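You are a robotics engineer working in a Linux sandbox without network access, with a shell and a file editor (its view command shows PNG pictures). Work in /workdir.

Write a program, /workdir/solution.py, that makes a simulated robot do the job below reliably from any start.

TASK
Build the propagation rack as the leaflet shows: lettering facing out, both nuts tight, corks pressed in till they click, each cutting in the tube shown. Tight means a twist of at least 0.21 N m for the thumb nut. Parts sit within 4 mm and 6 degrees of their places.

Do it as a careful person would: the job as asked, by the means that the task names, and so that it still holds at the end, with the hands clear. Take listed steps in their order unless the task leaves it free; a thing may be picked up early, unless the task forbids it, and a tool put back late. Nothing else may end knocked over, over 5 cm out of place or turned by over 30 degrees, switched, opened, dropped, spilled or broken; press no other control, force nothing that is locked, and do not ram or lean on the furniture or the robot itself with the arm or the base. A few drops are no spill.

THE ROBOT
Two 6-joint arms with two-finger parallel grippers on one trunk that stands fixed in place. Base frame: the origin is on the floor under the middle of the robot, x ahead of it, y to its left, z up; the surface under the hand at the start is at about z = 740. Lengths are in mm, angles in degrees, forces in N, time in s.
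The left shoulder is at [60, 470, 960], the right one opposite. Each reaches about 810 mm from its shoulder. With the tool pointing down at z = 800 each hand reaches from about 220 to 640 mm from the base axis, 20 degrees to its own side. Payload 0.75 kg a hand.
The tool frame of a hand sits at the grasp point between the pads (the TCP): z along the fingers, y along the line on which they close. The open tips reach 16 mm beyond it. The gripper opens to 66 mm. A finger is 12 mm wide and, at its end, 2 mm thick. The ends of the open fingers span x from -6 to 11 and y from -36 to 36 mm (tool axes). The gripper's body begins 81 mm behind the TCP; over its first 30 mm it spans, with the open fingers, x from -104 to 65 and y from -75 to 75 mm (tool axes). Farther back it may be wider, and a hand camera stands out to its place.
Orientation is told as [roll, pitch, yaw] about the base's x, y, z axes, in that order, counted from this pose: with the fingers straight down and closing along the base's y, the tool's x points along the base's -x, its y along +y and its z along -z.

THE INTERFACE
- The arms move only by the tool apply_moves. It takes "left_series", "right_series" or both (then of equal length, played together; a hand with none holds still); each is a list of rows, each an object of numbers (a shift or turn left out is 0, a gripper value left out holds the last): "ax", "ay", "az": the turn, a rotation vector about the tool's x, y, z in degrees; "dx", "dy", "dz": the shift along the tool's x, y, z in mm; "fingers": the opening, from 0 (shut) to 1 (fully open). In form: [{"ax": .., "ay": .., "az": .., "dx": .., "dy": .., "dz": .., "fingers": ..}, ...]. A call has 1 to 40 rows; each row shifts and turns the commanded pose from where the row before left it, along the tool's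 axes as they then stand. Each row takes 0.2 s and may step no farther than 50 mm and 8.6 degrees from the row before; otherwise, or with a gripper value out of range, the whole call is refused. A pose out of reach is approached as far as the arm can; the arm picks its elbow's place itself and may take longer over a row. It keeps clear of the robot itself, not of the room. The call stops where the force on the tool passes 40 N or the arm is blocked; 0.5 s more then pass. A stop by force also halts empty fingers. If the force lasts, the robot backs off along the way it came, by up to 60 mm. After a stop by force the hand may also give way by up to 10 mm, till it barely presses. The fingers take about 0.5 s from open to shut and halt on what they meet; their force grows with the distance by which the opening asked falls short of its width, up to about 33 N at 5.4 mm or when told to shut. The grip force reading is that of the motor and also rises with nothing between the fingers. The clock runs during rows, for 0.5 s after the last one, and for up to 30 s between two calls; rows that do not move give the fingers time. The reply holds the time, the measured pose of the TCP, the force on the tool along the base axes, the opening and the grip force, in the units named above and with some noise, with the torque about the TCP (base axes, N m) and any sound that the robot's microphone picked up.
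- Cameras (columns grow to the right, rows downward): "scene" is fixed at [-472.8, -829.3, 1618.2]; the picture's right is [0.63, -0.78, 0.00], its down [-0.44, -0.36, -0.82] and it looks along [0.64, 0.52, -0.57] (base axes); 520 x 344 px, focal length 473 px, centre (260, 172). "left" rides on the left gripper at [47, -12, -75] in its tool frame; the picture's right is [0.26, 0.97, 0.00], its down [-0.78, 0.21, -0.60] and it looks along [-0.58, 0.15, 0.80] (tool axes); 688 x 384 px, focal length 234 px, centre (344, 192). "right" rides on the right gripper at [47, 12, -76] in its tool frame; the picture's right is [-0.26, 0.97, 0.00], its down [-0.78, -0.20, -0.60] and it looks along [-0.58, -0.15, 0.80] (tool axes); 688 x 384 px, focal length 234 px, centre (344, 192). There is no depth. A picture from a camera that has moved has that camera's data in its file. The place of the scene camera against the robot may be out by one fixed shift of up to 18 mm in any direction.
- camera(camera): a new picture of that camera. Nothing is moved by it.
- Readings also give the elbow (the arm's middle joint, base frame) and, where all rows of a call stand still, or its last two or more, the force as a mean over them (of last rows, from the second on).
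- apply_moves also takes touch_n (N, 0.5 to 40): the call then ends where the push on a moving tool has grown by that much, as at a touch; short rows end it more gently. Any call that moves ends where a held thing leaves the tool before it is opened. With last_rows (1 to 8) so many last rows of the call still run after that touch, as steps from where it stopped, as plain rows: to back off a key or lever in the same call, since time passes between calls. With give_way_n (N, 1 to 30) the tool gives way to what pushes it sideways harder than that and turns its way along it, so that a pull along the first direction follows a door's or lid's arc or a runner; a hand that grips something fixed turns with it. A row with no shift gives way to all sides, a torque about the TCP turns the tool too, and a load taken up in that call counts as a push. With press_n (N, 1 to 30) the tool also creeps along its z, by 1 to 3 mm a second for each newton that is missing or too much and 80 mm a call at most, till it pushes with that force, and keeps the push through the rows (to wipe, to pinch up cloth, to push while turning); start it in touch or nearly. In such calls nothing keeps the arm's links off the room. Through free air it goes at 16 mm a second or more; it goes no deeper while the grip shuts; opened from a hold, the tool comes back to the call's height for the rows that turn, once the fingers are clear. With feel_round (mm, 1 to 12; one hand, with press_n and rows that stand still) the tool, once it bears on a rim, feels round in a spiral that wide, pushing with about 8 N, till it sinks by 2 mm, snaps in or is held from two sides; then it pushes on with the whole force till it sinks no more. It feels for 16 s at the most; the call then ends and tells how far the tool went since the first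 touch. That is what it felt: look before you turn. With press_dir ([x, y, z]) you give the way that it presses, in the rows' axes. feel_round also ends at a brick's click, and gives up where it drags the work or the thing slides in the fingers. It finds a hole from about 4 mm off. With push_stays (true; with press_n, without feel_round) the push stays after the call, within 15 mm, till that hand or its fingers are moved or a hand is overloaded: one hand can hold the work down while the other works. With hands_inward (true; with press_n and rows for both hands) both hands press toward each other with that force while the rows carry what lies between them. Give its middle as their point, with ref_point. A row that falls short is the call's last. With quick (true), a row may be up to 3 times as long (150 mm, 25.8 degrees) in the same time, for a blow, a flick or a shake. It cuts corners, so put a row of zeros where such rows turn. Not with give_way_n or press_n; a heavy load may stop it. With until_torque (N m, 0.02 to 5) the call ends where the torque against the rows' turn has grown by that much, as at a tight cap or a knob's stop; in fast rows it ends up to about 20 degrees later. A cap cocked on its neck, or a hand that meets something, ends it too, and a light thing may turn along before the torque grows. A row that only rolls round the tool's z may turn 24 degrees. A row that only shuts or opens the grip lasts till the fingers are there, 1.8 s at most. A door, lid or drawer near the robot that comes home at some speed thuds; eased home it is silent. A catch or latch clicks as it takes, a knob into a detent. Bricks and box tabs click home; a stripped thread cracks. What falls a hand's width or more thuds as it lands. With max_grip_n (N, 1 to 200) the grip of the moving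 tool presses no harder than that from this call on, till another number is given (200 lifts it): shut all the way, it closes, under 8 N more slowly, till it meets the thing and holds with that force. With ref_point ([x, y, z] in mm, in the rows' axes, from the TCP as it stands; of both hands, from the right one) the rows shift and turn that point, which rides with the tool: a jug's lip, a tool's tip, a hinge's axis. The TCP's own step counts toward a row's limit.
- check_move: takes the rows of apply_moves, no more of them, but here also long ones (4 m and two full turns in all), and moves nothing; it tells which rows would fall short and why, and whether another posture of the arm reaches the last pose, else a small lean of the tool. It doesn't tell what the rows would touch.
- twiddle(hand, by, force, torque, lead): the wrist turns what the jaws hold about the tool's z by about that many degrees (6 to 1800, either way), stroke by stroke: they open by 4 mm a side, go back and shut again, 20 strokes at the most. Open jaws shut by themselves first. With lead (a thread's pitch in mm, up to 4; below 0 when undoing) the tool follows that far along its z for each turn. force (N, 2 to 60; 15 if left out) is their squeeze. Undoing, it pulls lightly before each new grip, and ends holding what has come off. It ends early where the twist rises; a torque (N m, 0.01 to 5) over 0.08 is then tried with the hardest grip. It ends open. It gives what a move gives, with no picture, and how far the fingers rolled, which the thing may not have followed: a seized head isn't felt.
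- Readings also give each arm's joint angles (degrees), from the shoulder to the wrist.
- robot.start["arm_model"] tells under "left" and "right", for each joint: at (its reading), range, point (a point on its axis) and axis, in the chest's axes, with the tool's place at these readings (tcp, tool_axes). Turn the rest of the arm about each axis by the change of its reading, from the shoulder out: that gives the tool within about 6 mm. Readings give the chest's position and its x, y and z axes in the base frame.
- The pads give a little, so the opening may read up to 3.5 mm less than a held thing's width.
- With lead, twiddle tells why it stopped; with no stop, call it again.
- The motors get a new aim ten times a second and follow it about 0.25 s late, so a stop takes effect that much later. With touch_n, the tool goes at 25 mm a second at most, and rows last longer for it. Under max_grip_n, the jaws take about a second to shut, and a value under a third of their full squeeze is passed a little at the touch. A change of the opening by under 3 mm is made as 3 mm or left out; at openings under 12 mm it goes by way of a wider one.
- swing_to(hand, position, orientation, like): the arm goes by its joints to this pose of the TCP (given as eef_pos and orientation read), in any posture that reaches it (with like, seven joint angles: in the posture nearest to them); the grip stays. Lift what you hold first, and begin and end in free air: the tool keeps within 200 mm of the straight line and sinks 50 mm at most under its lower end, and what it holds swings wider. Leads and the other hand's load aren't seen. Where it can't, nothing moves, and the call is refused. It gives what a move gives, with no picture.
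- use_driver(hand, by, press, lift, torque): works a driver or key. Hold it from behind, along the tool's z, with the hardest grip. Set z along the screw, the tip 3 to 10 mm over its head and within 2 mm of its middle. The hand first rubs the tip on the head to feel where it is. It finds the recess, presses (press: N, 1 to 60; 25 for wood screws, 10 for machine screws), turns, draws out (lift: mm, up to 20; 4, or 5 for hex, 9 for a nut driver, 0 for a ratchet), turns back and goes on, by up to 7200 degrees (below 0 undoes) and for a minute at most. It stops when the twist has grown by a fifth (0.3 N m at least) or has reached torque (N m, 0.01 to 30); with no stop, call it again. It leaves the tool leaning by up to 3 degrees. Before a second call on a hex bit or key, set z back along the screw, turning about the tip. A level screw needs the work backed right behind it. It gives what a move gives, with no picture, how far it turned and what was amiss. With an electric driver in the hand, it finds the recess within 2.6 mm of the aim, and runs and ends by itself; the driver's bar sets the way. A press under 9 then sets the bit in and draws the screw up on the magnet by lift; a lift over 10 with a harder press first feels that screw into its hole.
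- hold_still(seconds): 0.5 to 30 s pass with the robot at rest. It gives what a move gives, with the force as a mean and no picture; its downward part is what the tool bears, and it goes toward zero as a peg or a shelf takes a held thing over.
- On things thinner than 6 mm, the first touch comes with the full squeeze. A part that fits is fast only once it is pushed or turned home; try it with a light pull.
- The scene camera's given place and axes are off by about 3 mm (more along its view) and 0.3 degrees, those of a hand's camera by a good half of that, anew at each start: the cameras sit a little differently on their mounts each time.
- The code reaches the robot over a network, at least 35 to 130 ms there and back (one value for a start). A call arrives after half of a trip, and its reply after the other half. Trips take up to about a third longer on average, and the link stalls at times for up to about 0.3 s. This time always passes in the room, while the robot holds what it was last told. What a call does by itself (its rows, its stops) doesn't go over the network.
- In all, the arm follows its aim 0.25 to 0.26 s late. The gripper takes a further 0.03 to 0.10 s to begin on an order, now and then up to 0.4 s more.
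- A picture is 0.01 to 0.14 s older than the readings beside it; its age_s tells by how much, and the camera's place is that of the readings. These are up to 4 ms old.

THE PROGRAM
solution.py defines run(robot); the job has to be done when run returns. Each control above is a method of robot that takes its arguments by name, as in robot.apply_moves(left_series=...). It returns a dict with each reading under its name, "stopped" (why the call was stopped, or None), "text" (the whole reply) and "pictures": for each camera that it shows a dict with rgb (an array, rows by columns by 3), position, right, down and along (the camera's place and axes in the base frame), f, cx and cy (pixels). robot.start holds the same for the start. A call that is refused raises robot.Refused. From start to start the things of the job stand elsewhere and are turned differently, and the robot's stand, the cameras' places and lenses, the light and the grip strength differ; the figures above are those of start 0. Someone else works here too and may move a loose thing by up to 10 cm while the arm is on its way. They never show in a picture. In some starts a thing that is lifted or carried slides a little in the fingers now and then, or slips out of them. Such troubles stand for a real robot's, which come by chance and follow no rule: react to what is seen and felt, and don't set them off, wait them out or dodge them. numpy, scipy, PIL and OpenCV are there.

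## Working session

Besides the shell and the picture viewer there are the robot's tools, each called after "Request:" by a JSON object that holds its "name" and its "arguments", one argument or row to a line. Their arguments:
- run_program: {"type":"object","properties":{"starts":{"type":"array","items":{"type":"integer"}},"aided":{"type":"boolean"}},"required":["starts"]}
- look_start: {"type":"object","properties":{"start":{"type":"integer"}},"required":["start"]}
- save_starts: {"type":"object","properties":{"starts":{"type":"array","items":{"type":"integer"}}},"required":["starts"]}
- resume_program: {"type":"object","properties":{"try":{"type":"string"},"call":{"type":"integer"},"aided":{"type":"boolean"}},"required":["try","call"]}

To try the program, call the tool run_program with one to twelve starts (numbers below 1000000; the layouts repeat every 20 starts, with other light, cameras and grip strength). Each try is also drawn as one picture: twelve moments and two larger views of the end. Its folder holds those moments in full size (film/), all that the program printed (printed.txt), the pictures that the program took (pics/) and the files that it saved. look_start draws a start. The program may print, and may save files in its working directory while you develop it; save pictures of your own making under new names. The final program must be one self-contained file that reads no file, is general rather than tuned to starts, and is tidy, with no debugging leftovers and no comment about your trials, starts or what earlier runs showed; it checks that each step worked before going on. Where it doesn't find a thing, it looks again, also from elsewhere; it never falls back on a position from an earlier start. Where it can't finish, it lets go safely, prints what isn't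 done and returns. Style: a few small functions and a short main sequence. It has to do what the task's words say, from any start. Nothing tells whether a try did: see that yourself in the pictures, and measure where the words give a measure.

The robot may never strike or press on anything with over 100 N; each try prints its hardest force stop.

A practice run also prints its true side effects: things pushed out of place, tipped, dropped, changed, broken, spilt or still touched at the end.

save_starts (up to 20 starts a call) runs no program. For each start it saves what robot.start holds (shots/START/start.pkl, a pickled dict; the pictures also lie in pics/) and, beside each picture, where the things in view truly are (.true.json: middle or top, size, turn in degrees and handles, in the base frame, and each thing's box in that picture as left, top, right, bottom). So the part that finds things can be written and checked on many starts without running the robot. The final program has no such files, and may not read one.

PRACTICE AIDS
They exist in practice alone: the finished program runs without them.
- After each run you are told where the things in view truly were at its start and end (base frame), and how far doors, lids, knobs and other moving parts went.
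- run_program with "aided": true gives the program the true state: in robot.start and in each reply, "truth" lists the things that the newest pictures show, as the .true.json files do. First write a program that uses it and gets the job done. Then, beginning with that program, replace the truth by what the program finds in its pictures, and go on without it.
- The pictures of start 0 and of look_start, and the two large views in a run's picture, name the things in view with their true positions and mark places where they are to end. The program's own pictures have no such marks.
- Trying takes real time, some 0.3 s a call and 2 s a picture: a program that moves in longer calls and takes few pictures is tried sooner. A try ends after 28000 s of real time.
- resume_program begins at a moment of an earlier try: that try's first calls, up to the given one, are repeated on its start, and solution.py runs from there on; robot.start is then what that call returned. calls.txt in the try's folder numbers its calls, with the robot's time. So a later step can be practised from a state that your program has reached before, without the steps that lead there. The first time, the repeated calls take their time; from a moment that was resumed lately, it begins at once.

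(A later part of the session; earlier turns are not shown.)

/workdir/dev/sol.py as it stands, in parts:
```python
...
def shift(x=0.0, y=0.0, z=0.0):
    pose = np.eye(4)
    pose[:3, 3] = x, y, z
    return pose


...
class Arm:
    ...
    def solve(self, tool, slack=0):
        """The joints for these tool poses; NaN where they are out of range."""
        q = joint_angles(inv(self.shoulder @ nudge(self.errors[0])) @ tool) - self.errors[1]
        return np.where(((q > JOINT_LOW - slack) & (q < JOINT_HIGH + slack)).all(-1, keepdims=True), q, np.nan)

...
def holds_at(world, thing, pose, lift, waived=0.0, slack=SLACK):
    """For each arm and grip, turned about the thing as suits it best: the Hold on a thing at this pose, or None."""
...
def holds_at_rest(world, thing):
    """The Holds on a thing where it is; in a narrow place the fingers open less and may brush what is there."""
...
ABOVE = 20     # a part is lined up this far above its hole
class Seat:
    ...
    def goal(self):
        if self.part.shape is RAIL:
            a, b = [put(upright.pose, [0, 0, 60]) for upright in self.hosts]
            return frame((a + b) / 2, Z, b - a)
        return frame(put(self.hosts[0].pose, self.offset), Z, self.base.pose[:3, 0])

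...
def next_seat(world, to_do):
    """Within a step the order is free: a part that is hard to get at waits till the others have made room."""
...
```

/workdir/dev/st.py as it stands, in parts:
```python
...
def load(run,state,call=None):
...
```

```bash
cd /workdir; grep -h "TROUBLE" runs/04[0-9]_start*/out.txt runs/05[0-9]_start*/out.txt 2>/dev/null | sed 's/TROUBLE //; s/\(green\|pink\|white\|purple\) cutting/cutting/g' | sort | uniq -c | sort -rn | cut -c1-150 | head -40; grep -l "askew" runs/0[45]*_start*/out.txt | tr '\n' ' '; ls -d runs/0[45]* | cut -c6-8 | uniq -c
```

```text
     12 tube the left arm finds no clear way 
     12 cutting no grip brings the cutting to its place
     11 thumb nut the thumb nut does not go in 
     11 cutting something is in the way of the cutting 
      9 upright the upright does not go down 
      9 thumb nut the thumb nut is not where it was 
      9 rail the rail is not where it was 
      8 cork the cork is not where it was 
      7 cutting the cutting is not where it was 
      6 upright the upright is not where it was 
      6 tube the tube does not go in
      6 thumb nut the nut misses its stud 
      6 cork the cork is not where it was
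      4 upright the right arm finds no clear way 
      4 upright something is in the way of the upright 
      3 tube the tube does not go in 
      3 tube the tube does not go down 
      3 name plate the name plate does not go down 
      3 cutting the right arm cannot reach there 
      3 cutting the cutting sits askew in the fingers 
      3 cutting the cutting is not where it was
      3 cutting the cutting has slid in the fingers 
      3 cutting no grip brings the cutting to its place 
      2 upright the upright is not where it was
      2 upright the upright does not go in
      2 thumb nut the thumb nut is not where it was
      2 rail the right arm was stopped: stopped in row 9 (right hand): the held thing left the tool; the commanded pose is now the measured one
      2 cutting the right arm cannot reach there
      2 cutting the cutting does not go in 
      1 upright the right arm finds no clear way
      1 upright the left arm was stopped: stopped in row 14 (left hand): the held thing left the tool; the commanded pose is now the measured one 
      1 upright the left arm was stopped: stopped in row 11 (left hand): the held thing left the tool; the commanded pose is now the measured one 
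      1 tube the tube is not where it was 
      1 tube the right arm was stopped: stopped in row 5 (right hand): the held thing left the tool; the commanded pose is now the measured one 
      1 thumb nut the right arm was stopped: stopped in row 9 (right hand): the held thing left the tool; the commanded pose is now the measured one 
      1 thumb nut the right arm was stopped: row 12 (row 12: the arm would meet the other arm; short by 0.0 mm and 5.0 degrees) 
      1 thumb nut the left arm was stopped: stopped in row 5 (left hand): the held thing left the tool; the commanded pose is now the measured one 
      1 thumb nut the left arm was stopped: stopped in row 4 (left hand): the held thing left the tool; the commanded pose is now the measured one
      1 thumb nut the left arm was stopped: stopped in row 22 (left hand): the held thing left the tool; the commanded pose is now the measured one
      1 thumb nut the left arm was stopped: stopped in row 18 (left hand): the held thing left the tool; the commanded pose is now the measured one 
runs/051_start808/out.txt runs/052_start911/out.txt      12 040
     12 041
      2 042
      2 043
     12 044
     12 045
      1 046
      1 047
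      1 048
     12 049
      1 050
     12 051
     12 052
```

```bash
cd /workdir; grep -n -A45 "^STEP name plate" runs/052_start817/out.txt | cut -c1-130 | grep -v "^[0-9]*-    stop [1-9][0-9]" | head -70; grep -n -B32 "TROUBLE pink" runs/052_start817/out.txt | cut -c1-130; ls runs/052_start817/snap | grep stuck
```

```text
68:STEP name plate state 1 call 102 t 179
69-  plan name plate 2.3 inf
70-  together 
71-     name plate [-0.42 -0.22  1.16  0.72 -0.09 -0.  ] [0.47]
72-take name plate left lean 15.08 width 5.0 roll 0
73-    settled 49.7 [0.22 0.72 0.   0.15 0.01 0.07]
77-    stop 4 [ 0.83 -0.09  0.12] -0.12
78-    stop 0 [ 0.4  -0.26  0.74] -0.13
79-  shut [-0.5   0.29 -0.43  0.04 -0.04 -0.03] 3.8
80-  together 
81-     base [ 0.3  -0.81  0.11  0.02  0.01  0.06]
82-     name plate [ 1.09 -0.74 -1.37  0.42 -0.05 -1.38]
83-     shot [ 1.2  -0.87  0.56 -0.   -0.12  0.21]
84-     shot [-0.67 -1.03  0.58 -0.09 -0.   -0.05] [0.39 0.3 ]
85-  slid? [-0.26  0.62 -0.04 -0.5   0.07  0.87] 0.78
86-  together 
87-     base [ 0.04  0.03 -0.06  0.03  0.    0.05]
88-     name plate [ 0.86 -0.66  0.22 -0.72 -1.19 -0.76]
89-     shot [ 0.53 -0.11 -0.17  0.01 -0.12  0.16]
90-     shot [ 0.03  0.04  0.24 -0.06  0.03 -0.06] [0.39 0.27]
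91-    settled 33.44 [ 1.62  0.9  -0.4   0.29 -0.08 -0.57]
104-    stop 9.9 [ 0.12 -0.89  6.87] -0.18
105-    stop 9.4 [-0.12 -0.94  7.36] -0.85
106-    stop 8.9 [-0.02 -1.04  7.86] -0.85
107-    stop 8.4 [ 0.78 -0.77  8.14] 0.13
108-    stop 7.9 [ 0.64 -0.81  8.74] -0.06
109-    stop 7.4 [ 0.58 -0.6   9.02] -1.2
110-    stop 6.9 [-0.24  0.24  8.13] -1.88
1529-     cork [-0.11 -0.01 -0.05  0.02  0.   -0.  ]
1530-     pink cutting [-0.04  0.07 -0.27 -0.04 -0.12 -0.07]
1531-     shot [ 1.16  0.57  0.86  0.05  0.03 -0.04] [0.31 0.45 0.36 0.49]
1532-  slid? [ 0.22  0.02 -0.2  -0.05  0.06 -0.08] 0.86
1533-  entered [  0.56  -0.75 106.19  -0.2   -0.01  -0.33] 0.49
1534-    stop 94.31 [0.31 0.81 6.66] 0.25
1535-    stop 82.31 [-0.21 -2.87 -5.15] 0.6
1536-    stop 70.31 [0.75 0.81 1.95] 0.14
1537-    stop 58.31 [-0.1   0.42  0.48] 0.01
1538-    stop 46.31 [-0.06  0.81 -0.25] 0.06
1539-    stop 34.31 [-0.21  1.18  1.12] -0.04
1540-    stop 26.0 [ 0.04 -0.55 -0.29] 0.04
1541-    stop 20.0 [-0.37 -1.14 -0.66] 0.1
1542-    stop 15.0 [-0.13 -0.83 -0.61] 0.08
1543-    stop 12.0 [-0.06  0.04 -0.22] 0.1
1544-    stop 9.5 [ 0.02  0.2  -0.15] 0.01
1545-    stop 5.35 [-0.    0.5   0.47] -0.01
1546-    stop 1.82 [1.23 1.42 3.5 ] -0.09
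1547-    stop 1.32 [1.62 1.48 4.  ] -0.11
1548-    stop 0.82 [2.75 1.74 4.5 ] -0.32
1549-    stop 0.32 [1.56 0.43 4.79] -0.03
1550-    stop -0.18 [1.45 0.54 5.29] -0.13
1551-    stop -0.68 [-0.56  0.21  5.69] -0.48
1552-    stop -1.18 [-0.85  1.01  6.48] 0.18
1553-    stop -1.68 [-0.59 -0.43  6.88] -0.04
1554-    stop -2.18 [-0.62 -0.01  7.39] -0.49
1555-    stop -2.68 [ 0.54 -1.43  7.87] -1.58
1556-    stop -3.18 [ 0.91 -3.07  8.17] -1.34
1557-    stop -3.68 [ 1.49 -0.75  8.53] -1.18
1558-    stop -4.18 [1.58 0.21 9.  ] -2.42
1559-    stop -4.68 [2.21 0.79 9.38] -2.5
1560-  worked 4.7 14
1561:TROUBLE pink cutting the pink cutting does not go down 
005_stuck_name_plate.png
062_stuck_pink_cutting.png
```

```bash
cd /workdir; cat src/10_solids.py src/15_shapes.py src/30_calib.py
```

```text
# ---------------------------------------------------------------- solids

def corners(*ranges):
    return np.array(list(itertools.product(*ranges)), float)


def ring(radius, z, count=12, x=0.0, y=0.0):
    angle = np.arange(count) * 2 * np.pi / count
    return np.c_[x + radius * np.cos(angle), y + radius * np.sin(angle), np.full(count, z)]


def hull(points):
    """A convex solid as its face planes (outward normal, offset)."""
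    return np.unique(ConvexHull(points).equations.round(4), axis=0)


def plane_heights(solids, points):
    planes = np.vstack(solids)
    return points @ planes[:, :3].T + planes[:, 3], np.cumsum([0] + [len(s) for s in solids[:-1]])


def distances(solids, points):
    """From each point to each solid; too small near corners, negative inside."""
    heights, firsts = plane_heights(solids, points)
    return np.maximum.reduceat(heights, firsts, -1)


def hidden(solids, eye, points, grow=0.0):
    """Which points lie behind or in one of the solids, grown by so much."""
    heights, firsts = plane_heights(solids, np.vstack([eye, points]))
    near, far = heights[0] - grow, heights[1:] - grow
    cut = near / np.where(abs(near - far) < 1e-9, 1e-9, near - far)
    enter = np.where(near > 0, np.where(far > 0, 2, cut), 0)
    leave = np.where((near <= 0) & (far > 0), cut, 1)
    return (np.maximum.reduceat(enter, firsts, 1) < np.minimum.reduceat(leave, firsts, 1)).any(1)


def placed(solids, pose):
    back = inv(pose)
    return [planes @ back for planes in solids]


def balls(start, end, count):
    """A row of spheres (x, y, z, radius)."""
    return np.linspace(start, end, count)


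def carried(poses, spheres):
    centres = put(poses, spheres[:, :3])
    return np.concatenate([centres, np.broadcast_to(spheres[:, 3:], centres.shape[:-1] + (1,))], -1)


def ball_gaps(some, others):
    """The least gap from each set of spheres to the other spheres."""
    apart = cdist(some[..., :3].reshape(-1, 3), others[:, :3]) - others[:, 3]
    return (apart.min(1).reshape(some.shape[:-1]) - some[..., 3]).min(-1)


# One finger, with y counted from its pad; then the rest of the hand; both in tool axes.
FINGER_SOLIDS = [
    hull(np.vstack([corners((-3, 7), (0, 2), (17,)), corners((19,), (6, 21), (-40,)),
                    corners((-31,), (9, 24), (-55,)), corners((20,), (8, 24), (-60,))])),
    hull(np.vstack([ring(9, y, 8, 19.5, -51.5) for y in (7, 25)])[:, [0, 2, 1]]),
    hull(corners((-24, 21), (9, 24), (-81, -58)))]
HAND_SOLIDS = [hull(corners((-22, 22), (-75, 75), (-106, -83))), hull(corners((-25, 30), (-24, 24), (-200, -106))),
               hull(corners((-112, -62), (-22, 22), (-136, -96)))]
FINGER_BALLS = np.vstack([
    [[-1.5, 1, 15.5, 1.5], [2, 1, 15.5, 1.5], [5.5, 1, 15.5, 1.5]],
    *[np.c_[x, y, z, r] for z, y, r, low, high in [
        ([11.5] * 3, [2.2] * 3, [2.2] * 3, -3, 6), ([6] * 3, [3.2] * 3, [3] * 3, -4.5, 6.5),
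        ([-1] * 3, [4.5] * 3, [4] * 3, -6, 7), ([-10] * 3, [6.5] * 3, [5] * 3, -9, 8),
        ([-21] * 3, [9] * 3, [6.5] * 3, -12, 9), ([-35] * 3, [12] * 3, [8] * 3, -16, 11),
        ([-52] * 3, [16] * 3, [11] * 3, -21, 18)] for x in [np.linspace(low, high, 3)]],
    balls((-12, 17, -71, 14), (10, 17, -71, 14), 2)])
HAND_BALLS = np.vstack([
    balls((-10, -62, -95, 16), (-10, 62, -95, 16), 7), balls((10, -62, -95, 16), (10, 62, -95, 16), 7),
    np.c_[corners((-96,), (-11, 11), (-110,)), [15] * 2], np.c_[corners((-76,), (-11, 11), (-122,)), [15] * 2],
    [[-102, 0, -122, 18], [-48, 0, -130, 18], [51, -12, -79, 15], [51, 12, -79, 15]],
    balls((0, 0, -130, 33), (0, 0, -205, 38), 3)])


def hand_solids(width):
    finger = placed(FINGER_SOLIDS, shift(y=width / 2))
    return finger + [planes * [1, -1, 1, 1] for planes in finger] + HAND_SOLIDS


def hand_balls(width):
    finger = FINGER_BALLS + [0, width / 2, 0, 0]
    return np.vstack([finger, finger * [1, -1, 1, 1], HAND_BALLS])


# ---------------------------------------------------------------- models of the things

class Shape:
    """A rigid model: convex solids, and points along its edges to be looked for in pictures."""

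    def __init__(self):
        self.solids, self.rods = [], []
        self.edges = np.zeros((0, 4, 3))    # point, step to the next one, normals of its faces (one at a hole)
        self.tones = np.zeros(0, int)
        self.skin = np.zeros((0, 3))

    def edge(self, points, steps, normals, others, tone):
        self.edges = np.vstack([self.edges, np.stack(np.broadcast_arrays(points, steps, normals, others), 1)])
        self.tones = np.r_[self.tones, [tone] * len(points)]

    def line(self, start, end, normal, other, tone):
        count = int(np.sqrt(norm(end - start)) * 1.4 + 0.31)
        step = (end - start) / count
        self.edge(start + np.outer(np.arange(count) + 0.5, step), step, normal, other, tone)

    def block(self, xs, ys, zs, tone):
        self.solids.append(hull(corners(xs, ys, zs)))
        grid = [np.linspace(low, high, int((high - low) / 12) + 2) for low, high in (xs, ys, zs)]
        self.skin = np.vstack([self.skin, corners(*grid)])
        limits, axes = np.array([xs, ys, zs], float), np.eye(3)
        for axis, a, b in itertools.product(range(3), (0, 1), (0, 1)):
            i, j = (axis + 1) % 3, (axis + 2) % 3
            ends = limits[i, a] * axes[i] + limits[j, b] * axes[j] + np.outer(limits[axis], axes[axis])
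            self.line(*ends, (2 * a - 1) * axes[i], (2 * b - 1) * axes[j], tone)
        return self

    def circle(self, radius, z, x, y, face, side, tone):
        count = int(radius * 0.8 + 10.13)
        out = ring(1, 0, count)
        self.edge(ring(radius, z, count, x, y), np.cross(Z, out) * radius * 2 * np.pi / count,
                  face * Z, out * side, tone)

    def rod(self, start, end, radius, tone):
        """The two sides of something round, which shift with the viewpoint."""
        self.rods.append((frame(start, np.subtract(end, start)), norm(np.subtract(end, start)), radius, tone))
        return self

    def drum(self, radius, zs, tone):
        self.solids.append(hull(np.vstack([ring(radius, z) for z in zs])))
        levels = np.linspace(*zs, int((zs[1] - zs[0]) / 8) + 2)
        self.skin = np.vstack([self.skin] + [ring(radius, z, 8) for z in levels])
        self.rod(zs[0] * Z, zs[1] * Z, radius, tone)
        for z, face in zip(zs, (-1, 1)):
            self.circle(radius, z, 0, 0, face, 1, tone)
        return self

    def lump(self, points):
        """A solid without edges to look for."""
        self.solids.append(hull(points))
        self.skin = np.vstack([self.skin, points])
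        return self

    def bores(self, radius, z, xs=(0,), y=0, face=1):
        for x in xs:
            self.circle(radius, z, x, y, face, 0, self.tones[0])
        return self

    def recess(self, length, width, z, xs=(0,), y=0):
        for x in xs:
            rim = corners((x - length / 2, x + length / 2), (y - width / 2, y + width / 2), (z,))[[0, 2, 3, 1, 0]]
            for start, end in zip(rim, rim[1:]):
                self.line(start, end, Z, 0 * Z, self.tones[0])
        return self

    def balls(self):
        return np.c_[self.skin, np.zeros(len(self.skin))]

    def outline(self, eye):
        """The edges that face the eye: points, steps, the way out (0 if there is none), tones."""
        points, steps, first, second = np.swapaxes(self.edges, 0, 1)
        sight = unit(eye - points)
        facing = np.stack([(first * sight).sum(1), (second * sight).sum(1)])
        shown = facing.max(0) > 0.08
        out = np.where(second.any(1)[:, None], (first + second) * (facing.min(0) < 0)[:, None], np.cross(Z, steps))
        parts = [(points[shown], steps[shown], out[shown], self.tones[shown])]
        for pose, length, radius, tone in self.rods:
            count, aside = int(np.sqrt(length) * 1.4 + 0.31), put(inv(pose), eye)[:2]
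            for side in (-1, 1) if norm(aside) > 1.2 * radius else ():
                out = (pose @ spin(2, heading(aside) + side * np.degrees(np.arccos(radius / norm(aside)))))[:3, 0]
                step = np.tile(pose[:3, 2] * length / count, (count, 1))
                parts.append((pose[:3, 3] + radius * out + step.cumsum(0) - step / 2, step,
                              np.tile(out, (count, 1)), np.full(count, tone)))
        return [np.concatenate(column) for column in zip(*parts)]


GREY, PINE, WALNUT, BRASS, CORK, STEM, BLACK, GLASS, SHADE, GREEN, PINK, WHITE, PURPLE = range(13)
SOCKETS, STUDS, SLOTS = (-90, -30, 30, 90), (-145, 145), (-84, -28, 28, 84)

# The base's origin is in its top face, with x along it and y toward its back; the trays stand alike.
BASE = (Shape().block((-170, 170), (-50, 50), (-25.5, 0), GREY).bores(13.2, 0, SOCKETS, 12)
        .recess(16.7, 28.6, 0, STUDS, 12).recess(81.4, 6, 0, y=-36))
RAIL = (Shape().block((-164.8, 164.8), (-21.9, 21.9), (0.9, 11.9), WALNUT)
        .bores(13.6, 12, SOCKETS).bores(3.85, 12, STUDS))
PLATE = Shape().block((-39.7, 39.7), (-2.4, 2.4), (0, 42), BLACK)
UPRIGHT = (Shape().block((-7.9, 7.9), (-21.7, 21.7), (0, 60), WALNUT)
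           .block((-7.8, 7.8), (-13.7, 13.7), (-15, 0), WALNUT).drum(2.85, (60, 81.8), BRASS))
NUT = Shape().drum(14.8, (7, 16), BRASS).drum(7.5, (0, 7), BRASS).bores(2.9, 16).bores(2.9, 0, face=-1)
STOPPER = Shape().drum(14.9, (0.3, 12), CORK).drum(9.2, (-10, 0.3), CORK).bores(7.3, 12).bores(4, -10, face=-1)
TUBE, BAND = Shape().drum(12.4, (0, 110), GLASS), 95     # a pale band runs round it at that height
CUTTING = (Shape().drum(3.2, (2, 167), STEM).drum(3.7, (134, 141), BRASS)
           .rod((0, 5, 141.5), (0, 18, 149.5), 1.6, STEM).rod((0, 18, 149.5), (0, 30, 159.5), 1.5, STEM)
           .lump(np.vstack([corners((-2, 2), (3, 6), (140,)), corners((-2, 2), (28, 32), (160,)), [(0, 16, 152)]]))
           .lump(np.array([(0, 28, 158), (-15, 34, 169), (15, 34, 169), (-22, 45, 179), (22, 45, 179), (0, 48, 186),
                           (-14, 62, 189), (14, 62, 189), (0, 52, 178), (0, 76, 196)])))
STALK = np.linspace((0, 9, 143.3), (0, 28, 157.3), 6)     # of the leaf, which stands off toward y
LEAF = np.array([(0, 36, 172), (-9, 42, 180), (9, 42, 180), (0, 48, 184), (-8, 55, 189), (8, 55, 189), (0, 62, 191)])
PARTS_TRAY = (Shape().block((-110, 110), (-110, 110), (0, 8.7), PINE).block((-100, 100), (55, 105), (8.7, 24.7), PINE)
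              .block((-50, 50), (-90, -70), (8.7, 21.7), PINE))
PLANT_TRAY = (Shape().block((-115, 115), (-100, 100), (0, 8.3), PINE).block((-110, 110), (-80, -40), (8.3, 43.3), PINE)
              .block((-110, 110), (8, 32), (8.3, 63.3), PINE).bores(13.5, 43.3, SLOTS, -60).bores(4.5, 63.3, SLOTS, 20))
LEAFLET = Shape().lump(corners((-225, 225), (0, 330), (-4, 1)))     # x along its foot, z out of its face
PLATFORM = Shape().lump(corners((-260, 177), (-620, 620), (773, 836)))     # of the robot; it overhangs the table
PLATFORM.line(*corners((177,), (-450, 450), (773,)), X, -Z, BLACK)
PLATFORM.line(*corners((177,), (-450, 450), (836,)), X, Z, BLACK)
FAR_SIDE = Shape().lump(corners((660, 1100), (-900, 900), (600, 840)))     # of the table, where other things may lie
# ---------------------------------------------------------------- pictures and calibration

def ramp(value, none, full):
    return np.clip((value - none) / (full - none), 0, 1)


# How well a colour suits each material, from its redness, yellowness and lightness (all logarithms).
TONES = {
    GREY: lambda r, y, l: ramp(abs(r) + abs(y), .2, .1) * ramp(l, -.9, -.5),
    PINE: lambda r, y, l: ramp(r + y, .06, .14) * ramp(r - .45 * y, .1, .06) * ramp(r, 0, .03) * ramp(y, 1.1, .8),
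    WALNUT: lambda r, y, l: ramp(r - .3 * y, .1, .16) * ramp(l, -.25, -.45) * ramp(y, .03, .12) * ramp(y, 1.3, 1),
    BRASS: lambda r, y, l: ramp(y - 2 * r, .1, .45) * ramp(r, .05, .13),
    CORK: lambda r, y, l: ramp(r - .22 * y + .11 * l, .06, .1) * ramp(y - .6 * r, -.02, .03) * ramp(l - r, -1.4, -1.1),
    STEM: lambda r, y, l: ramp(r - .07 * y, 0, -.07) * ramp(y, .15, .35),
    BLACK: lambda r, y, l: ramp(l, -.55, -.85) * ramp(abs(r) + abs(y), .8, .5),
    GLASS: lambda r, y, l: ramp(r, .15, .05) * ramp(l, -1.4, -.9),
    SHADE: lambda r, y, l: ramp(l, -.25, -.5) * ramp(abs(r) + abs(y), .3, .15),
    GREEN: lambda r, y, l: ramp(r - .3 * y, -.02, -.08) * ramp(y, .8, .6) * ramp(y, 0, .06) * ramp(l, -.3, -.6),
    PINK: lambda r, y, l: ramp(r, .08, .16) * ramp(y - .5 * r, .04, -.02) * ramp(y, -.2, -.1) * ramp(l, -.75, -.45),
    WHITE: lambda r, y, l: ramp(abs(r) + abs(y), .25, .12) * ramp(l, -.7, -.4),
    PURPLE: lambda r, y, l: (ramp(r - .5 * y, .05, .14) * ramp(r, 0, .06) * ramp(y, .3, .15)
                             * ramp(l + 2 * y, -.3, -.55))}


class Shot:
    """A picture from a hand's camera, with the state of both arms when it was taken."""

    def __init__(self, arm):
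        arm.order("hold_still", seconds=0.5)
        picture = arm.robot.camera(camera=arm.side)["pictures"][arm.side]
        self.arm, self.rgb = arm, np.asarray(picture["rgb"], np.uint8)
        self.f, self.centre = picture["f"], np.array([picture["cx"], picture["cy"]]) - 0.5
        self.size, self.maps = np.array(self.rgb.shape[1::-1]), {}
        self.q, self.hands = arm.q, {hand: (hand.q, hand.width) for hand in (arm, arm.other)}
        self.locate()
        grid = np.stack(np.meshgrid(np.arange(4, self.size[0], 8), np.arange(4, self.size[1], 8)), -1) - 0.5
        far = put(self.pose, 600 * self.rays(grid.reshape(-1, 2)))
        self.covered = hidden(self.blockers, self.eye, far, 1.0).reshape(grid.shape[:2]).astype(np.float32)
        free = self.free()[::4, ::4]
        self.white = np.percentile(self.rgb[::4, ::4][free | ~free.any()].mean(1), 85)

    @property
    def eye(self):
        return self.pose[:3, 3]

    def level(self, tone, colours):
        red, green, blue = np.moveaxis(np.log(colours / self.arm.cast + np.float32(8)), -1, 0)
        return TONES[tone](red - green, green - blue, (red + green + blue) / 3 - float(np.log(self.white + 8)))

    def layers(self, tone):
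        """Two maps in bytes: where this tone is seen, and where anything is."""
        if tone not in self.maps:
            level = self.level(tone, cv2.blur(self.rgb, (2, 2)))
            self.maps = {tone: np.uint8(255 * self.free()[..., None] * np.dstack([level, np.ones_like(level)]))}
        return self.maps[tone]

    def locate(self):
        self.pose = self.arm.camera(self.q)
        self.blockers = [solid for arm, (q, width) in self.hands.items()
                         for solid in placed(hand_solids(width), arm.tool(q))]

    def pixels(self, points):
        seen = (points - self.eye) @ self.pose[:3, :3]
        return seen[..., :2] / np.maximum(seen[..., 2:], 1e-3) * self.f + self.centre

    def colours(self, points):
        columns, rows = self.pixels(points).round().astype(int).clip(0, self.size - 1).T
        return self.rgb[rows, columns]

    def inside(self, pixels, margin=3):
        return ((pixels > margin) & (pixels < self.size - 1 - margin)).all(-1)

    def rays(self, pixels):
        """Directions in the camera's own axes."""
        return unit(np.concatenate([(pixels - self.centre) / self.f, np.ones_like(pixels[..., :1])], -1))

    def free(self):
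        """The mask of all that no hand covers."""
        return cv2.resize(self.covered, tuple(self.size)) < 0.2


def balance_white(arm, shots):
    """Most bright things in the room are grey; their colour is this camera's cast."""
    colours = np.vstack([shot.rgb[shot.free()][::23] for shot in shots if shot.arm is arm]) + 1.0
    colours = colours[colours.mean(1) > np.percentile(colours.mean(1), 35)]
    arm.cast = np.median(colours / colours.mean(1)[:, None], 0).astype(np.float32)


def improve(residuals, values, spread, scale):
    """One robust Gauss-Newton step for values that are known to be about 0 +- spread."""
    errors = residuals(values)
    slopes = np.zeros((len(errors), len(values)))
    for i in np.flatnonzero(spread):
        slopes[:, i] = (residuals(values + 1e-3 * spread[i] * (np.arange(len(values)) == i)) - errors) * 1e3
    weighted = slopes.T / (1 + (errors / scale) ** 2) ** 2 / scale ** 2
    normal = weighted @ slopes + np.eye(len(values))
    pull = weighted @ errors + values / np.where(spread > 0, spread, 1)
    return values - spread * np.linalg.solve(normal, pull)


def matched_rays(shots):
    """Features that two pictures share: the numbers of both pictures and the ray in each."""
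    sift, found = cv2.SIFT_create(900, contrastThreshold=0.012), []
    for shot in shots:
        keys, looks = sift.detectAndCompute(cv2.cvtColor(shot.rgb, cv2.COLOR_RGB2GRAY), shot.free().astype(np.uint8))
        found.append((shot.rays(np.array([key.pt for key in keys]) - 0.25), np.sqrt(looks / looks.sum(1)[:, None])))
    pairs, rays = [], []
    for (i, (rays_i, looks_i)), (j, (rays_j, looks_j)) in itertools.combinations(enumerate(found), 2):
        unlike = 1 - looks_i @ looks_j.T
        best, two = unlike.argmin(1), np.partition(unlike, 1, axis=1)
        good = (unlike.argmin(0)[best] == np.arange(len(best))) & (two[:, 0] < 0.6 * two[:, 1])
        pairs += [(i, j)] * good.sum()
        rays.append(np.stack([rays_i[good], rays_j[best[good]]], 1))
    return np.array(pairs), np.vstack(rays)


def calibrate(arms, shots):
    """Finds the errors of both arms that make the rays to each shared feature meet; gives those features' places."""
    pairs, rays = matched_rays(shots)
    spread = np.tile([1, 1, .5, .1, .1, .1, 1, 1, 1, 2.5, 2.5, 2.5, 1, 1, 2.5, .15, .15, .15], 2)

    def sight_lines(values):
        cameras = np.zeros((len(shots), 4, 4))
        for arm, errors in zip(arms, values.reshape(2, 3, 6)):
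            arm.errors = errors
            own = [shot.arm is arm for shot in shots]
            cameras[own] = arm.camera(np.array([shot.q for shot in shots])[own])
        ends = cameras[pairs]
        both = np.einsum("nkij,nkj->nki", ends[..., :3, :3], rays)
        return both[:, 0], both[:, 1], unit(ends[:, 1, :3, 3] - ends[:, 0, :3, 3]), ends[..., :3, 3]

    def misses(values):
        a, b, line, _ = sight_lines(values)
        skew = (np.cross(a, b) * line).sum(1)
        return np.degrees(skew / np.sqrt(2.01 - (a * line).sum(1) ** 2 - (b * line).sum(1) ** 2))

    values = np.zeros(36)
    for scale in (6, 4, 3, 2, 1.3, .8, .5, .3, .2, .15, .15):
        a, b, line, _ = sight_lines(values)
        meet = np.degrees(np.arccos((b * line).sum(1)) - np.arccos((a * line).sum(1))) > -2 * scale
        keep = meet & (abs(misses(values)) < 5 * scale + 0.5) & ((a * b).sum(1) > 0.2)
        pairs, rays = pairs[keep], rays[keep]
        values = improve(misses, values, spread, scale)
    a, b, _, eyes = sight_lines(values)
    for shot in shots:
        shot.locate()
    across = np.cross(a, b)
    depth = (np.cross(eyes[:, 1] - eyes[:, 0], b) * across).sum(1) / (across ** 2).sum(1)
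    return (eyes[:, 0] + a * depth[:, None])[(abs(misses(values)) < 0.15) & (norm(across, axis=1) > 0.15)]
```

```bash
cd /workdir; cat src/40_fit.py src/55_survey.py src/56_all.py
```

```text
# ---------------------------------------------------------------- fitting a model to pictures

class Thing:
    """A thing of the job.  While an arm holds it, `grip` is its pose in that arm's tool frame."""

    def __init__(self, name, shape, pose=None):
        self.name, self.shape, self.rest = name, shape, pose
        self.arm = self.grip = self.width = self.margin = self.colours = self.last = None

    @property
    def pose(self):
        return self.arm.tool() @ self.grip if self.arm else self.rest

    @pose.setter
    def pose(self, pose):
        self.rest, self.grip = pose, inv(self.arm.tool()) @ pose if self.arm else None

    def pose_in(self, shot):
        return self.arm.tool(shot.hands[self.arm][0]) @ self.grip if self.arm else self.rest

    def points(self):
        return put(self.pose, self.shape.skin[::3])


def edge_clues(shape, pose, pivot, shot, blockers, reach):
    """For each edge point in view: how far it moves across the edge, in pixels, for a step about
    the pivot, and the offsets and strengths of the three best edges that the picture has there."""
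    points, steps, out, tones = shape.outline(put(inv(pose), shot.eye))
    points, steps, out = put(pose, points), steps @ pose[:3, :3].T, out @ pose[:3, :3].T
    seen = shot.inside(shot.pixels(points))
    if seen.any():
        seen[seen] = ~hidden(shot.blockers, shot.eye, points[seen], 1.0)
    if seen.any():
        own = [] if shape is TUBE else placed(shape.solids, pose)
        seen[seen] = ~hidden(blockers + own, shot.eye, points[seen], -0.4)
    if not seen.any():
        return None
    points, steps, out, tones = points[seen], steps[seen], out[seen], tones[seen]
    pixels = shot.pixels(points)
    along = (shot.pixels(points + steps / 10) - pixels) * 10
    weight, along = np.minimum(norm(along, axis=1) / 4, 1.5), unit(along)
    across = along[:, ::-1] * [1, -1]
    across *= np.where(((shot.pixels(points + out / 10) - pixels) * across).sum(1) < 0, -1, 1)[:, None]
    line = (pixels[:, None] + np.arange(-reach - 3, reach + 4)[:, None] * across[:, None]).astype(np.float32)
    colours = sum(cv2.remap(shot.rgb, line + np.float32(side * along[:, None]), None, cv2.INTER_LINEAR,
                            borderMode=cv2.BORDER_REPLICATE).astype(np.float32) for side in (-1.2, 0, 1.2)) / 3
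    change = colours[:, 3:-1] - colours[:, 1:-3]
    grey = change.mean(2)
    contrast = np.sqrt(grey ** 2 + 2 * ((change - grey[..., None]) ** 2).sum(2))
    before, here, after = contrast[:, :-2], contrast[:, 1:-1], contrast[:, 2:]
    offsets = np.arange(-reach, reach + 1) + (after - before) / np.maximum(4 * here - 2 * before - 2 * after, 1e-3)
    power = here / (colours[:, 3:-3].mean(2) + 30)
    strength = np.where((here > before) & (here >= after), power ** 2 / (power ** 2 + 0.07 ** 2), 0)
    for tone in set(tones):
        level = shot.level(tone, colours[tones == tone])
        inner, outer, rim = level[:, 1:-5], level[:, 5:-1], out[tones == tone].any(1)[:, None]
        stands_out = 1 - 0.45 * outer * (tone not in (GREY, PINE, GLASS))
        least = {BRASS: 0.45, CORK: 0.3}.get(tone, 0.2)     # brass may glare white
        strength[tones == tone] *= least + (1 - least) * np.where(rim, inner * stands_out, np.maximum(inner, outer))
    best = np.argsort(-strength, 1)[:, :3]
    depth = (points - shot.eye) @ shot.pose[:3, 2]
    gain = np.c_[across * shot.f, -((pixels - shot.centre) * across).sum(1)] / depth[:, None]
    gain = gain @ shot.pose[:3, :3].T @ pivot[:3, :3]
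    slopes = np.c_[gain, np.radians(np.cross(put(inv(pivot), points), gain))]
    return slopes, np.take_along_axis(offsets, best, 1), np.take_along_axis(strength, best, 1), weight, pixels, across


def best_step(slopes, offsets, strength, weight, spread):
    """Tries many steps of about this spread and narrows down on the one that meets most edges."""
    random = np.random.default_rng(0)
    few = random.permutation(len(weight))[:250]
    slopes, offsets, strength, weight = (a[few].astype(np.float32) for a in (slopes, offsets, strength, weight))
    middle, scatter = np.zeros(6), np.diag(spread ** 2)
    for count in (900, 400, 300, 200):
        steps = np.vstack([middle, random.multivariate_normal(middle, scatter, count)])
        moved = steps.astype(np.float32) @ slopes.T
        blur = np.clip(moved.std(0).mean() / 3, 0.8, 2.5)
        score = (strength / (1 + ((moved[..., None] - offsets) / blur) ** 2)).max(2) @ weight / weight.sum()
        score -= 0.006 * ((steps / spread) ** 2).sum(1)
        elite = steps[np.argsort(-score)[:count // 25]]
        middle, scatter = elite[0], np.cov(elite.T) * 0.7 + scatter * 0.03
    return middle


class Fit:
    """The pose of a shape that suits the pictures best, starting from a pose that is good to `spread`
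    (three shifts and three turns about the pivot).  `match` is the share of its edges found there;
    `normal` and `pull` are its equations."""

    def __init__(self, shape, pose, shots, spread, around=(), pivot=None):
        spread, step = np.array(spread, float) + 1e-3, np.zeros(6)
        pivot = pose if pivot is None else pivot
        self.pose, self.step, self.match, self.seen = pose, step, 0.0, 0.0
        self.normal, self.pull = np.zeros((6, 6)), np.zeros(6)
        scenes = [(shot, in_sight(around, shot, shape)) for shot in shots]
        wide = spread[:3].max() + np.radians(spread[3:].max()) * norm(put(inv(pivot) @ pose, shape.skin), axis=1).max()
        for stage in range(3):
            moved = pivot @ nudge(step)
            reach = 0 if stage else 2.5 * wide
            clues = [edge_clues(shape, moved @ inv(pivot) @ pose, moved, shot, blockers,
                                int(np.clip(reach * shot.f / norm(moved[:3, 3] - shot.eye), 4, 28)))
                     for shot, blockers in scenes]
            if not any(clues):
                return
            slopes, offsets, strength, weight = (np.concatenate(c) for c in list(zip(*filter(None, clues)))[:4])
            change = np.zeros(6) if stage else best_step(slopes, offsets, strength, weight, spread)
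            for blur in (1.5, 1.0, 0.8):
                misses = offsets - (slopes @ change)[:, None]
                trust = strength / (1 + (misses / blur) ** 2) ** 2
                miss, trust = np.take_along_axis(misses, trust.argmax(1)[:, None], 1)[:, 0], trust.max(1) * weight / 1.5
                normal, pull = slopes.T * trust @ slopes, slopes.T @ (trust * miss) - (step + change) / spread ** 2
                change = change + np.linalg.solve(normal + np.diag(spread ** -2), pull)
            step = step_between(np.eye(4), nudge(step) @ nudge(change))
        self.step, self.pose, self.seen = step, pivot @ nudge(step) @ inv(pivot) @ pose, weight.sum()
        self.match = (strength * (abs(misses) < 1.2)).max(1) @ weight / self.seen
        self.normal, self.pull = normal, normal @ step + step / spread ** 2


def fit_together(world, arm, plays, shots):
    """Fits things to several pictures at once, as this arm sees them.  A play is a list of things that
    move together, a pivot and a spread; each picture by the other arm has some play of its own.
    Gives the evidence for each play's first thing."""
    leaders = list(plays)
    plays = leaders + [([shot], plays[-1][1], [1.2, 1.2, 1.2, .15, .15, .15]) for shot in shots if shot.arm is not arm]
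    total = np.zeros(6 * len(plays))
    for breadth in (1.3, 0.4):
        normal, pull = np.eye(len(total)), -total
        for ((thing, *_), pivot, _), shot in itertools.product(leaders, shots):
            rows = np.hstack([((thing in members) - (shot in members)) * adjoint(inv(pivot) @ centre) * spread
                              for members, centre, spread in plays])
            fit = Fit(thing.shape, thing.pose_in(shot), [shot], breadth * norm(rows, axis=1), world.but(thing), pivot)
            trust = ramp(fit.match, .2, .6)
            normal, pull = normal + trust * rows.T @ fit.normal @ rows, pull + trust * rows.T @ fit.pull
        change = np.linalg.solve(normal, pull)
        total += change
        for (members, centre, spread), step in zip(plays, change.reshape(-1, 6)):
            for member in members:
                member.pose = centre @ nudge(step * spread) @ inv(centre) @ member.pose
    matches = [evidence(world, thing, shots) for (thing, *_), _, _ in leaders]
    note("  together", "".join("\n     %s %s" % (getattr(m[0], "name", "shot"), t * sp) for (m, _, sp), t in zip(plays, total.reshape(-1, 6))), np.array(matches))
    return matches


def evidence(world, thing, shots):
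    """By how much the share of the thing's edges that these pictures show in their places is enough."""
    found, sought = 0, 1
    for shot in shots:
        blockers = in_sight(world.but(thing), shot, thing.shape)
        if clues := edge_clues(thing.shape, thing.pose_in(shot), shift(), shot, blockers, 3):
            offsets, strength, weight = clues[1:4]
            found, sought = found + (strength * (abs(offsets) < 1.2)).max(1) @ weight, sought + weight.sum()
    return found / sought - ENOUGH[thing.shape]


def by_band(world, thing, pose, shots):
    """A tube's outline hardly tells how high it is; this moves its pose along it to where its band shows."""
    if thing.shape is not TUBE:
        return pose
    rises = np.arange(-30, 30.1, 0.5)
    line, score = np.c_[np.full(len(rises), 12.4), 0 * rises, BAND + rises], 0 * rises[7:-7]
    for shot in shots:
        points = put(pose @ spin(2, heading(put(inv(pose), shot.eye)) + np.arange(-48, 49, 8)), line)
        pixels, blockers = shot.pixels(points), shot.blockers + in_sight(world.but(thing), shot, TUBE)
        seen = shot.inside(pixels) & ~hidden(blockers, shot.eye, np.vstack(points), 0.5).reshape(len(points), -1)
        colours = cv2.remap(shot.rgb, np.float32(pixels), None, cv2.INTER_LINEAR) + shot.white / 20
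        warmth = ndimage.uniform_filter1d(np.log(colours[..., 0] / colours[..., 2]), 3)
        stripe = np.clip((warmth[:, 7:-7] - np.maximum(warmth[:, :-14], warmth[:, 14:])) / 0.06, -0.33, 1)
        score += (stripe * (seen[:, 7:-7] & seen[:, :-14] & seen[:, 14:])).mean(0)
    rise = rises[7:-7][score.argmax()]
    lead_over_rest = score.max() - score[abs(rises[7:-7] - rise) > 3].max()
    note("  band", rise, lead_over_rest)
    return pose @ shift(z=rise) if abs(rise) > 2 and lead_over_rest > 0.6 else pose


def in_sight(things, shot, sought):
    """All that can hide this shape in this picture, but for the hands.  Only a tube shows through a tube."""
    solids = [np.array([[0, 0, 1, -TABLE + 2.0]])]
    for thing in things:
        if thing.shape is not TUBE or sought is not TUBE:
            solids += placed(thing.shape.solids, thing.pose_in(shot))
    return solids


# ---------------------------------------------------------------- the first look round

# x, y, z, yaw, lean and roll of the left hand; the right one mirrors them.
ROUND_TRIP = [(300, 330, 985, 0, 0, 0), (400, 400, 985, -90, 10, 0), (420, 330, 1000, 0, 22, -15),
              (400, 220, 985, -80, 15, 10), (500, 280, 1020, -160, 5, 0), (440, 100, 1020, -170, 0, -15),
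              (380, 60, 1000, -80, 25, 0), (330, -20, 985, -30, 12, 15), (420, 80, 1000, -10, 25, 0),
              (310, 130, 985, 0, 8, -12), (380, 60, 985, 75, 12, 0), (400, 200, 985, 70, 8, 15)]


def look_round(world):
    """Takes pictures from all round the table, with one arm after the other."""
    shots = []
    for arm in world.arms:
        arm.settle(arm.q)
    for arm, side in zip(world.arms, (1, -1)):
        park(world, arm.other)
        for x, y, z, yaw, lean, roll in ROUND_TRIP:
            arm.travel(arm.solve(pointing((x, side * y, z), side * yaw, lean, side * roll), 4))
            shots.append(Shot(arm))
        balance_white(arm, shots)
    park(world, world.arms[1])
    return shots


def leaflet_pose(features):
    """The leaflet leans back by 30 degrees and holds most of the features above the table."""
    features = features[(features[:, 2] > TABLE + 30) & (norm(features[:, :2], axis=1) < 1000)]
    poses = spin(2, np.arange(-135, -45, 0.5)) @ spin(0, 60)
    depths = np.sort(features @ poses[:, :3, 2].T, 0).T
    counts = np.array([np.searchsorted(row, row + 5) - np.arange(len(row)) for row in depths])
    best, first = np.unravel_index(counts.argmax(), counts.shape)
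    local = put(inv(poses[best]), features)
    local = local[abs(local[:, 2] - depths[best, first] - 2.5) < 3]
    local = local[abs(local[:, 0] - np.median(local[:, 0])) < 300]
    pose = poses[best] @ shift(np.percentile(local[:, 0], [0.5, 99.5]).mean(), 0, np.median(local[:, 2]))
    return pose @ shift(y=(TABLE - pose[2, 3]) / pose[2, 1])


def level(world, shots):
    """The calibration leaves the height and the slope of the table open; the things that lie flat tell them."""
    flat = [(thing.pose, *LIES_FLAT[thing.shape]) for thing in world.but() if thing.shape in LIES_FLAT]
    feet = np.vstack([put(pose, ring(25, top - height, 4)) for pose, top, height in flat])
    middle = feet.mean(0)
    up = np.linalg.svd(feet - middle)[2][2]
    change = shift(*middle[:2], TABLE) @ inv(frame(middle, up * np.sign(up[2])))
    for arm in world.arms:
        arm.errors[0] = step_between(arm.shoulder, change @ arm.shoulder @ nudge(arm.errors[0]))
    for thing in world.but(world.things[0]):
        thing.pose = change @ thing.pose
    for shot in shots:
        shot.locate()
    world.things[0].pose = shift(4, 0, 2) @ Fit(PLATFORM, shift(), shots, [6, 0, 1, 0, 0, .3]).pose


# ---------------------------------------------------------------- finding everything

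HOLDERS = {PARTS_TRAY: {PLATE: [shift(0, -80, 9)], UPRIGHT: [shift(x, 80, 24.5) for x in (-50, 50)],
                        STOPPER: [shift(x, -30, 19) for x in (-81, -27, 27, 81)]},
           PLANT_TRAY: {TUBE: [shift(x, -60, 9) for x in SLOTS],
                        CUTTING: [shift(x, 18, 7.3) @ spin(0, -3) for x in SLOTS]},
           BASE: {TUBE: [shift(x, 12, -7) for x in SOCKETS]}}
# The cuttings, from left to right as the leaflet shows them.
LEAVES = {"green cutting": GREEN, "pink cutting": PINK, "white cutting": WHITE, "purple cutting": PURPLE}


def missing(world, shape=None):
    return [thing for thing in world.things if thing.pose is None and shape in (None, thing.shape)]


def look_in_holders(world, shots):
    for holder in world.but()[::-1]:
        for shape, offsets in HOLDERS.get(holder.shape, {}).items():
            for pose in holder.pose @ np.array(offsets):
                if missing(world, shape) and not overlaps(world, shape, pose):
                    thing = missing(world, shape)[0]
                    fit = best_fit(world, thing, [pose], shots)
                    if fit.margin > CLEARLY / 5:
                        thing.pose, thing.margin = fit.pose, fit.margin + CLEARLY


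def tell_leaves_apart(world):
    """Deals the places of the loose cuttings out among them by the colours of their leaves."""
    cuttings = [thing for thing in world.but(*world.rack) if thing.shape is CUTTING and not thing.arm]
    suits = [[other.colours[cutting.name] for other in cuttings] for cutting in cuttings]
    note("leaves", np.array(suits))
    dealt = [(cuttings[i].pose, cuttings[i].colours, cuttings[i].margin) for i in linear_sum_assignment(suits, True)[1]]
    for cutting, found in zip(cuttings, dealt):
        cutting.pose, cutting.colours, cutting.margin = found


def read_plate(plate, shots):
    """Turns the plate's pose so that the lettering is in the upper half of its -y face, by the best view of a face."""
    band = corners(np.linspace(-30, 30, 40), [-2.5], (27, 29, 31))
    views = [(unit(put(pose, band[0]) - shot.eye) @ pose[:3, 1] / norm(put(pose, band[0]) - shot.eye), shot, pose)
             for pose in plate.pose @ spin(2, np.array([0, 180])) for shot in shots
             if shot.inside(shot.pixels(put(pose, band)), 30).all()
             and not hidden(shot.blockers, shot.eye, put(pose, band)).any()]
    size, shot, pose = max(views, key=lambda view: view[0], default=(0, None, None))
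    if size < 0.0007:
        return
    upper, middle, lower = [shot.colours(put(pose, band - [0, 0, down])).mean() / shot.white for down in (0, 10.5, 16)]
    note("lettering", size, np.array([upper, middle, lower]))
    if upper > 0.33:
        plate.pose = pose
    elif min(middle, lower) > 0.3:
        plate.pose = pose @ shift(z=42) @ spin(1, 180)
    else:
        plate.pose = pose @ spin(2, 180)


def find_missing(world, shots, area=TABLE_AREA, top=70):
    """Looks in these pictures for all things whose places are not known; gives those that it found."""
    sought = missing(world)
    for shape in (RAIL, BASE, PARTS_TRAY, PLANT_TRAY, None, UPRIGHT, NUT, STOPPER, CUTTING, PLATE, TUBE):
        if shape is None:
            look_in_holders(world, shots)
        elif missing(world, shape):
            search(world, missing(world, shape), shots, area, top)
    return identify(world, [thing for thing in sought if thing.pose is not None], shots)


def identify(world, found, shots):
    """Reads the lettering and the leaves' colours of the things just found; the base takes the rack along."""
    for thing in found:
        if thing.shape is BASE:
            for part in world.rack[1:]:
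                part.pose = thing.pose @ inv(thing.last) @ part.pose
            thing.last = thing.pose
        if thing.shape is PLATE:
            read_plate(thing, shots)
        if thing.shape is CUTTING:
            leaf = put(thing.pose, LEAF)[None]
            thing.colours = {name: votes(shots, tone, leaf).mean() for name, tone in LEAVES.items()}
    if any(thing.shape is CUTTING and thing not in world.rack for thing in found) and not missing(world, CUTTING):
        tell_leaves_apart(world)
    return found


def look_at(world, place, count, distance):
    """Pictures of a place from above and from several sides, by the arms that hold nothing."""
    shots = []
    for arm in sorted(world.arms, key=lambda arm: norm(arm.shoulder[:2, 3] - place[:2])):
        if not arm.held and len(shots) < count:
            if not arm.other.held:
                park(world, arm.other)
            for _ in range(count - len(shots)):
                shots += view(world, arm, place + ring(30, 0), [shot.eye for shot in shots], None, distance, 50)
    return shots


def look_closer(world, thing):
    """Finds a thing anew from near where it was last seen; its place is unknown if it does not show clearly."""
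    place, thing.last = thing.points().mean(0), thing.pose
    shots = look_at(world, place, 4, 215)
    thing.pose = None
    poses = variants(world, thing, thing.last, shots) if thing.shape in (CUTTING, UPRIGHT) else [thing.last]
    fit = best_fit(world, thing, poses, shots)
    if fit.margin < CLEARLY * 0.8 and shots:
        reach = 130 + np.ptp(thing.shape.skin, axis=0).max() / 2
        for found in find_missing(world, shots, place[:2] + [[-reach], [reach]], 130):
            if found.margin < CLEARLY / 3:
                found.pose = None
    if thing.pose is None and fit.margin > 0 and not overlaps(world, thing.shape, fit.pose):
        thing.pose, thing.margin = fit.pose, fit.margin
        identify(world, [thing], shots)
    snap("closer_" + thing.name, shots, world.but(), place, 110)


def find_all(world, found):
    """Makes sure of the things just found from afar, and looks all over the table for those still missing."""
    for rounds_left in (2, 1, 0):
        doubtful = [thing.pose for thing in found
                    if thing.margin < CLEARLY * 0.6 or thing.shape in (CUTTING, UPRIGHT) and tilt(thing.pose) > 20]
        for pose in doubtful:
            look_closer(world, next(thing for thing in world.things if thing.pose is pose))
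        for thing in missing(world):
            if thing.pose is None and thing.last is not None and rounds_left < 2:
                thing.pose = thing.last
                look_closer(world, thing)
        if not missing(world):
            return
        if rounds_left:
            found = find_missing(world, [shot for y, x in itertools.product(range(450, -601, -210), (280, 520))
                                         for shot in look_at(world, np.array([x, y, TABLE]), 2, 290)], top=110)
    raise Hopeless("the %s is nowhere to be seen" % missing(world)[0].name)
```

```bash
cd /workdir/dev; export OMP_NUM_THREADS=1 OPENBLAS_NUM_THREADS=1; cat st.py | head -30; cat > /tmp/t2.py <<'E'
from st import *
import sys
for run in sys.argv[1:]:
  for k in (15,16,17,18):
    W,todo,L=load(run,k,0)
    seat=next_seat(W,todo); t=seat.part; lift=seat.entries[0]+ABOVE; goal=seat.goal()
    firsts=holds_at_rest(W,t); lasts=holds_at(W,t,goal,lift)
    c,a,b=min(((a.cost+b.cost,a,b) for a,b in zip(firsts,lasts) if a and b),key=lambda w:w[0],default=(np.inf,None,None))
    if b is None: print(run,k,t.name,'no direct'); continue
    q=b.arm.solve(np.array([goal@b.tool,shift(z=lift)@goal@b.tool]))
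    print(run,k,t.name,round(c,1),b.arm.side,'elbow',q[:,2].round(),'q5',q[:,4].round(),'sh',q[:,1].round())
E
PYTHONPATH=.:$PYTHONPATH python3 /tmp/t2.py 052_start911 052_start814 052_start815 052_start817 052_start910 052_start812 051_start802 051_start805 2>&1 | tail -40
```

```text
import sys,pickle,glob,numpy as np,copy
sys.path.insert(0,'/workdir/dev'); import sol; from sol import *
np.set_printoptions(precision=1,suppress=True,linewidth=200)
SHAPES={k:v for k,v in vars(sol).items() if isinstance(v,Shape)}
class R: pass
def load(run,state,call=None):
    L=pickle.load(open('/workdir/runs/%s/rec.pkl'%run,'rb')); r=R(); r.start=pickle.load(open('/workdir/shots/0/start.pkl','rb'))
    r.start.update({k:v for k,v in L[0][2].items() if k!='pictures'})
    W=World(r); S=pickle.load(open('/workdir/runs/%s/state_%d.pkl'%(run,state),'rb')); W.things=T=[]
    for a,v in zip(W.arms,S['arms']): a.errors,a.cast,a.mount,a.aim,_,a.shoulder=v
    for n,sh,rest,side,grip,width,margin,colours in S['things']:
        t=W.add(n,SHAPES[sh],rest); t.grip,t.width,t.margin,t.colours=grip,width,margin,colours
    W.rack=[T[i] for i in S['rack']]
    if call is not None:
        while not(isinstance(L[call][2],dict) and 'left_orientation' in L[call][2]): call-=1
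        for a in W.arms: a.read(L[call][2])
    return W,[Seat(T[p],T[b],[T[h] for h in hs],o,e) for p,b,hs,o,e in S['seats']],L
052_start911 15 purple cutting 5.0 right elbow [57. 37.] q5 [55. 68.] sh [49. 46.]
052_start911 16 white cutting 2.7 right elbow [69. 48.] q5 [50. 68.] sh [38. 35.]
052_start911 17 pink cutting 3.0 right elbow [68. 43.] q5 [60. 84.] sh [35. 35.]
052_start911 18 green cutting no direct
052_start814 15 pink cutting 3.8 right elbow [55. 37.] q5 [43. 56.] sh [51. 47.]
052_start814 16 white cutting 2.4 right elbow [70. 50.] q5 [32. 54.] sh [38. 34.]
052_start814 17 purple cutting 1.9 right elbow [66. 40.] q5 [48. 74.] sh [37. 37.]
052_start814 18 green cutting no direct
052_start815 15 green cutting 3.6 right elbow [65. 51.] q5 [27. 41.] sh [47. 40.]
052_start815 16 pink cutting 2.7 right elbow [67. 46.] q5 [37. 59.] sh [39. 36.]
052_start815 17 white cutting 2.0 right elbow [66. 40.] q5 [52. 77.] sh [38. 37.]
052_start815 18 purple cutting 1.5 right elbow [81. 62.] q5 [44. 67.] sh [29. 25.]
052_start817 15 green cutting no direct
052_start817 16 pink cutting 4.0 right elbow [53. 34.] q5 [41. 55.] sh [53. 49.]
052_start817 17 white cutting 2.5 right elbow [69. 49.] q5 [31. 54.] sh [39. 35.]
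052_start817 18 purple cutting 2.3 right elbow [62. 33.] q5 [54. 80.] sh [40. 41.]
052_start910 15 purple cutting 2.8 right elbow [73. 53.] q5 [45. 63.] sh [36. 32.]
052_start910 16 white cutting 2.1 right elbow [81. 59.] q5 [44. 68.] sh [28. 25.]
052_start910 17 pink cutting 1.6 right elbow [77. 54.] q5 [63. 88.] sh [29. 27.]
052_start910 18 green cutting 1.3 right elbow [87. 65.] q5 [63. 87.] sh [23. 20.]
052_start812 15 green cutting 2.8 right elbow [62. 37.] q5 [33. 59.] sh [43. 42.]
052_start812 16 pink cutting 2.7 right elbow [68. 47.] q5 [45. 64.] sh [40. 37.]
052_start812 17 white cutting no direct
052_start812 18 purple cutting 1.5 right elbow [83. 63.] q5 [43. 67.] sh [28. 24.]
051_start802 15 green cutting 6.8 right elbow [46. 32.] q5 [27. 33.] sh [61. 54.]
051_start802 16 pink cutting 3.6 right elbow [61. 44.] q5 [28. 43.] sh [48. 42.]
051_start802 17 white cutting 2.4 right elbow [71. 51.] q5 [30. 53.] sh [37. 33.]
051_start802 18 purple cutting 3.8 right elbow [59. 43.] q5 [74. 85.] sh [49. 44.]
051_start805 15 green cutting 2.2 right elbow [67. 42.] q5 [51. 76.] sh [37. 36.]
051_start805 16 pink cutting 1.8 right elbow [84. 64.] q5 [43. 66.] sh [27. 22.]
051_start805 17 white cutting 1.3 right elbow [81. 58.] q5 [58. 82.] sh [26. 24.]
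051_start805 18 purple cutting 1.2 right elbow [91. 71.] q5 [53. 78.] sh [20. 15.]
```

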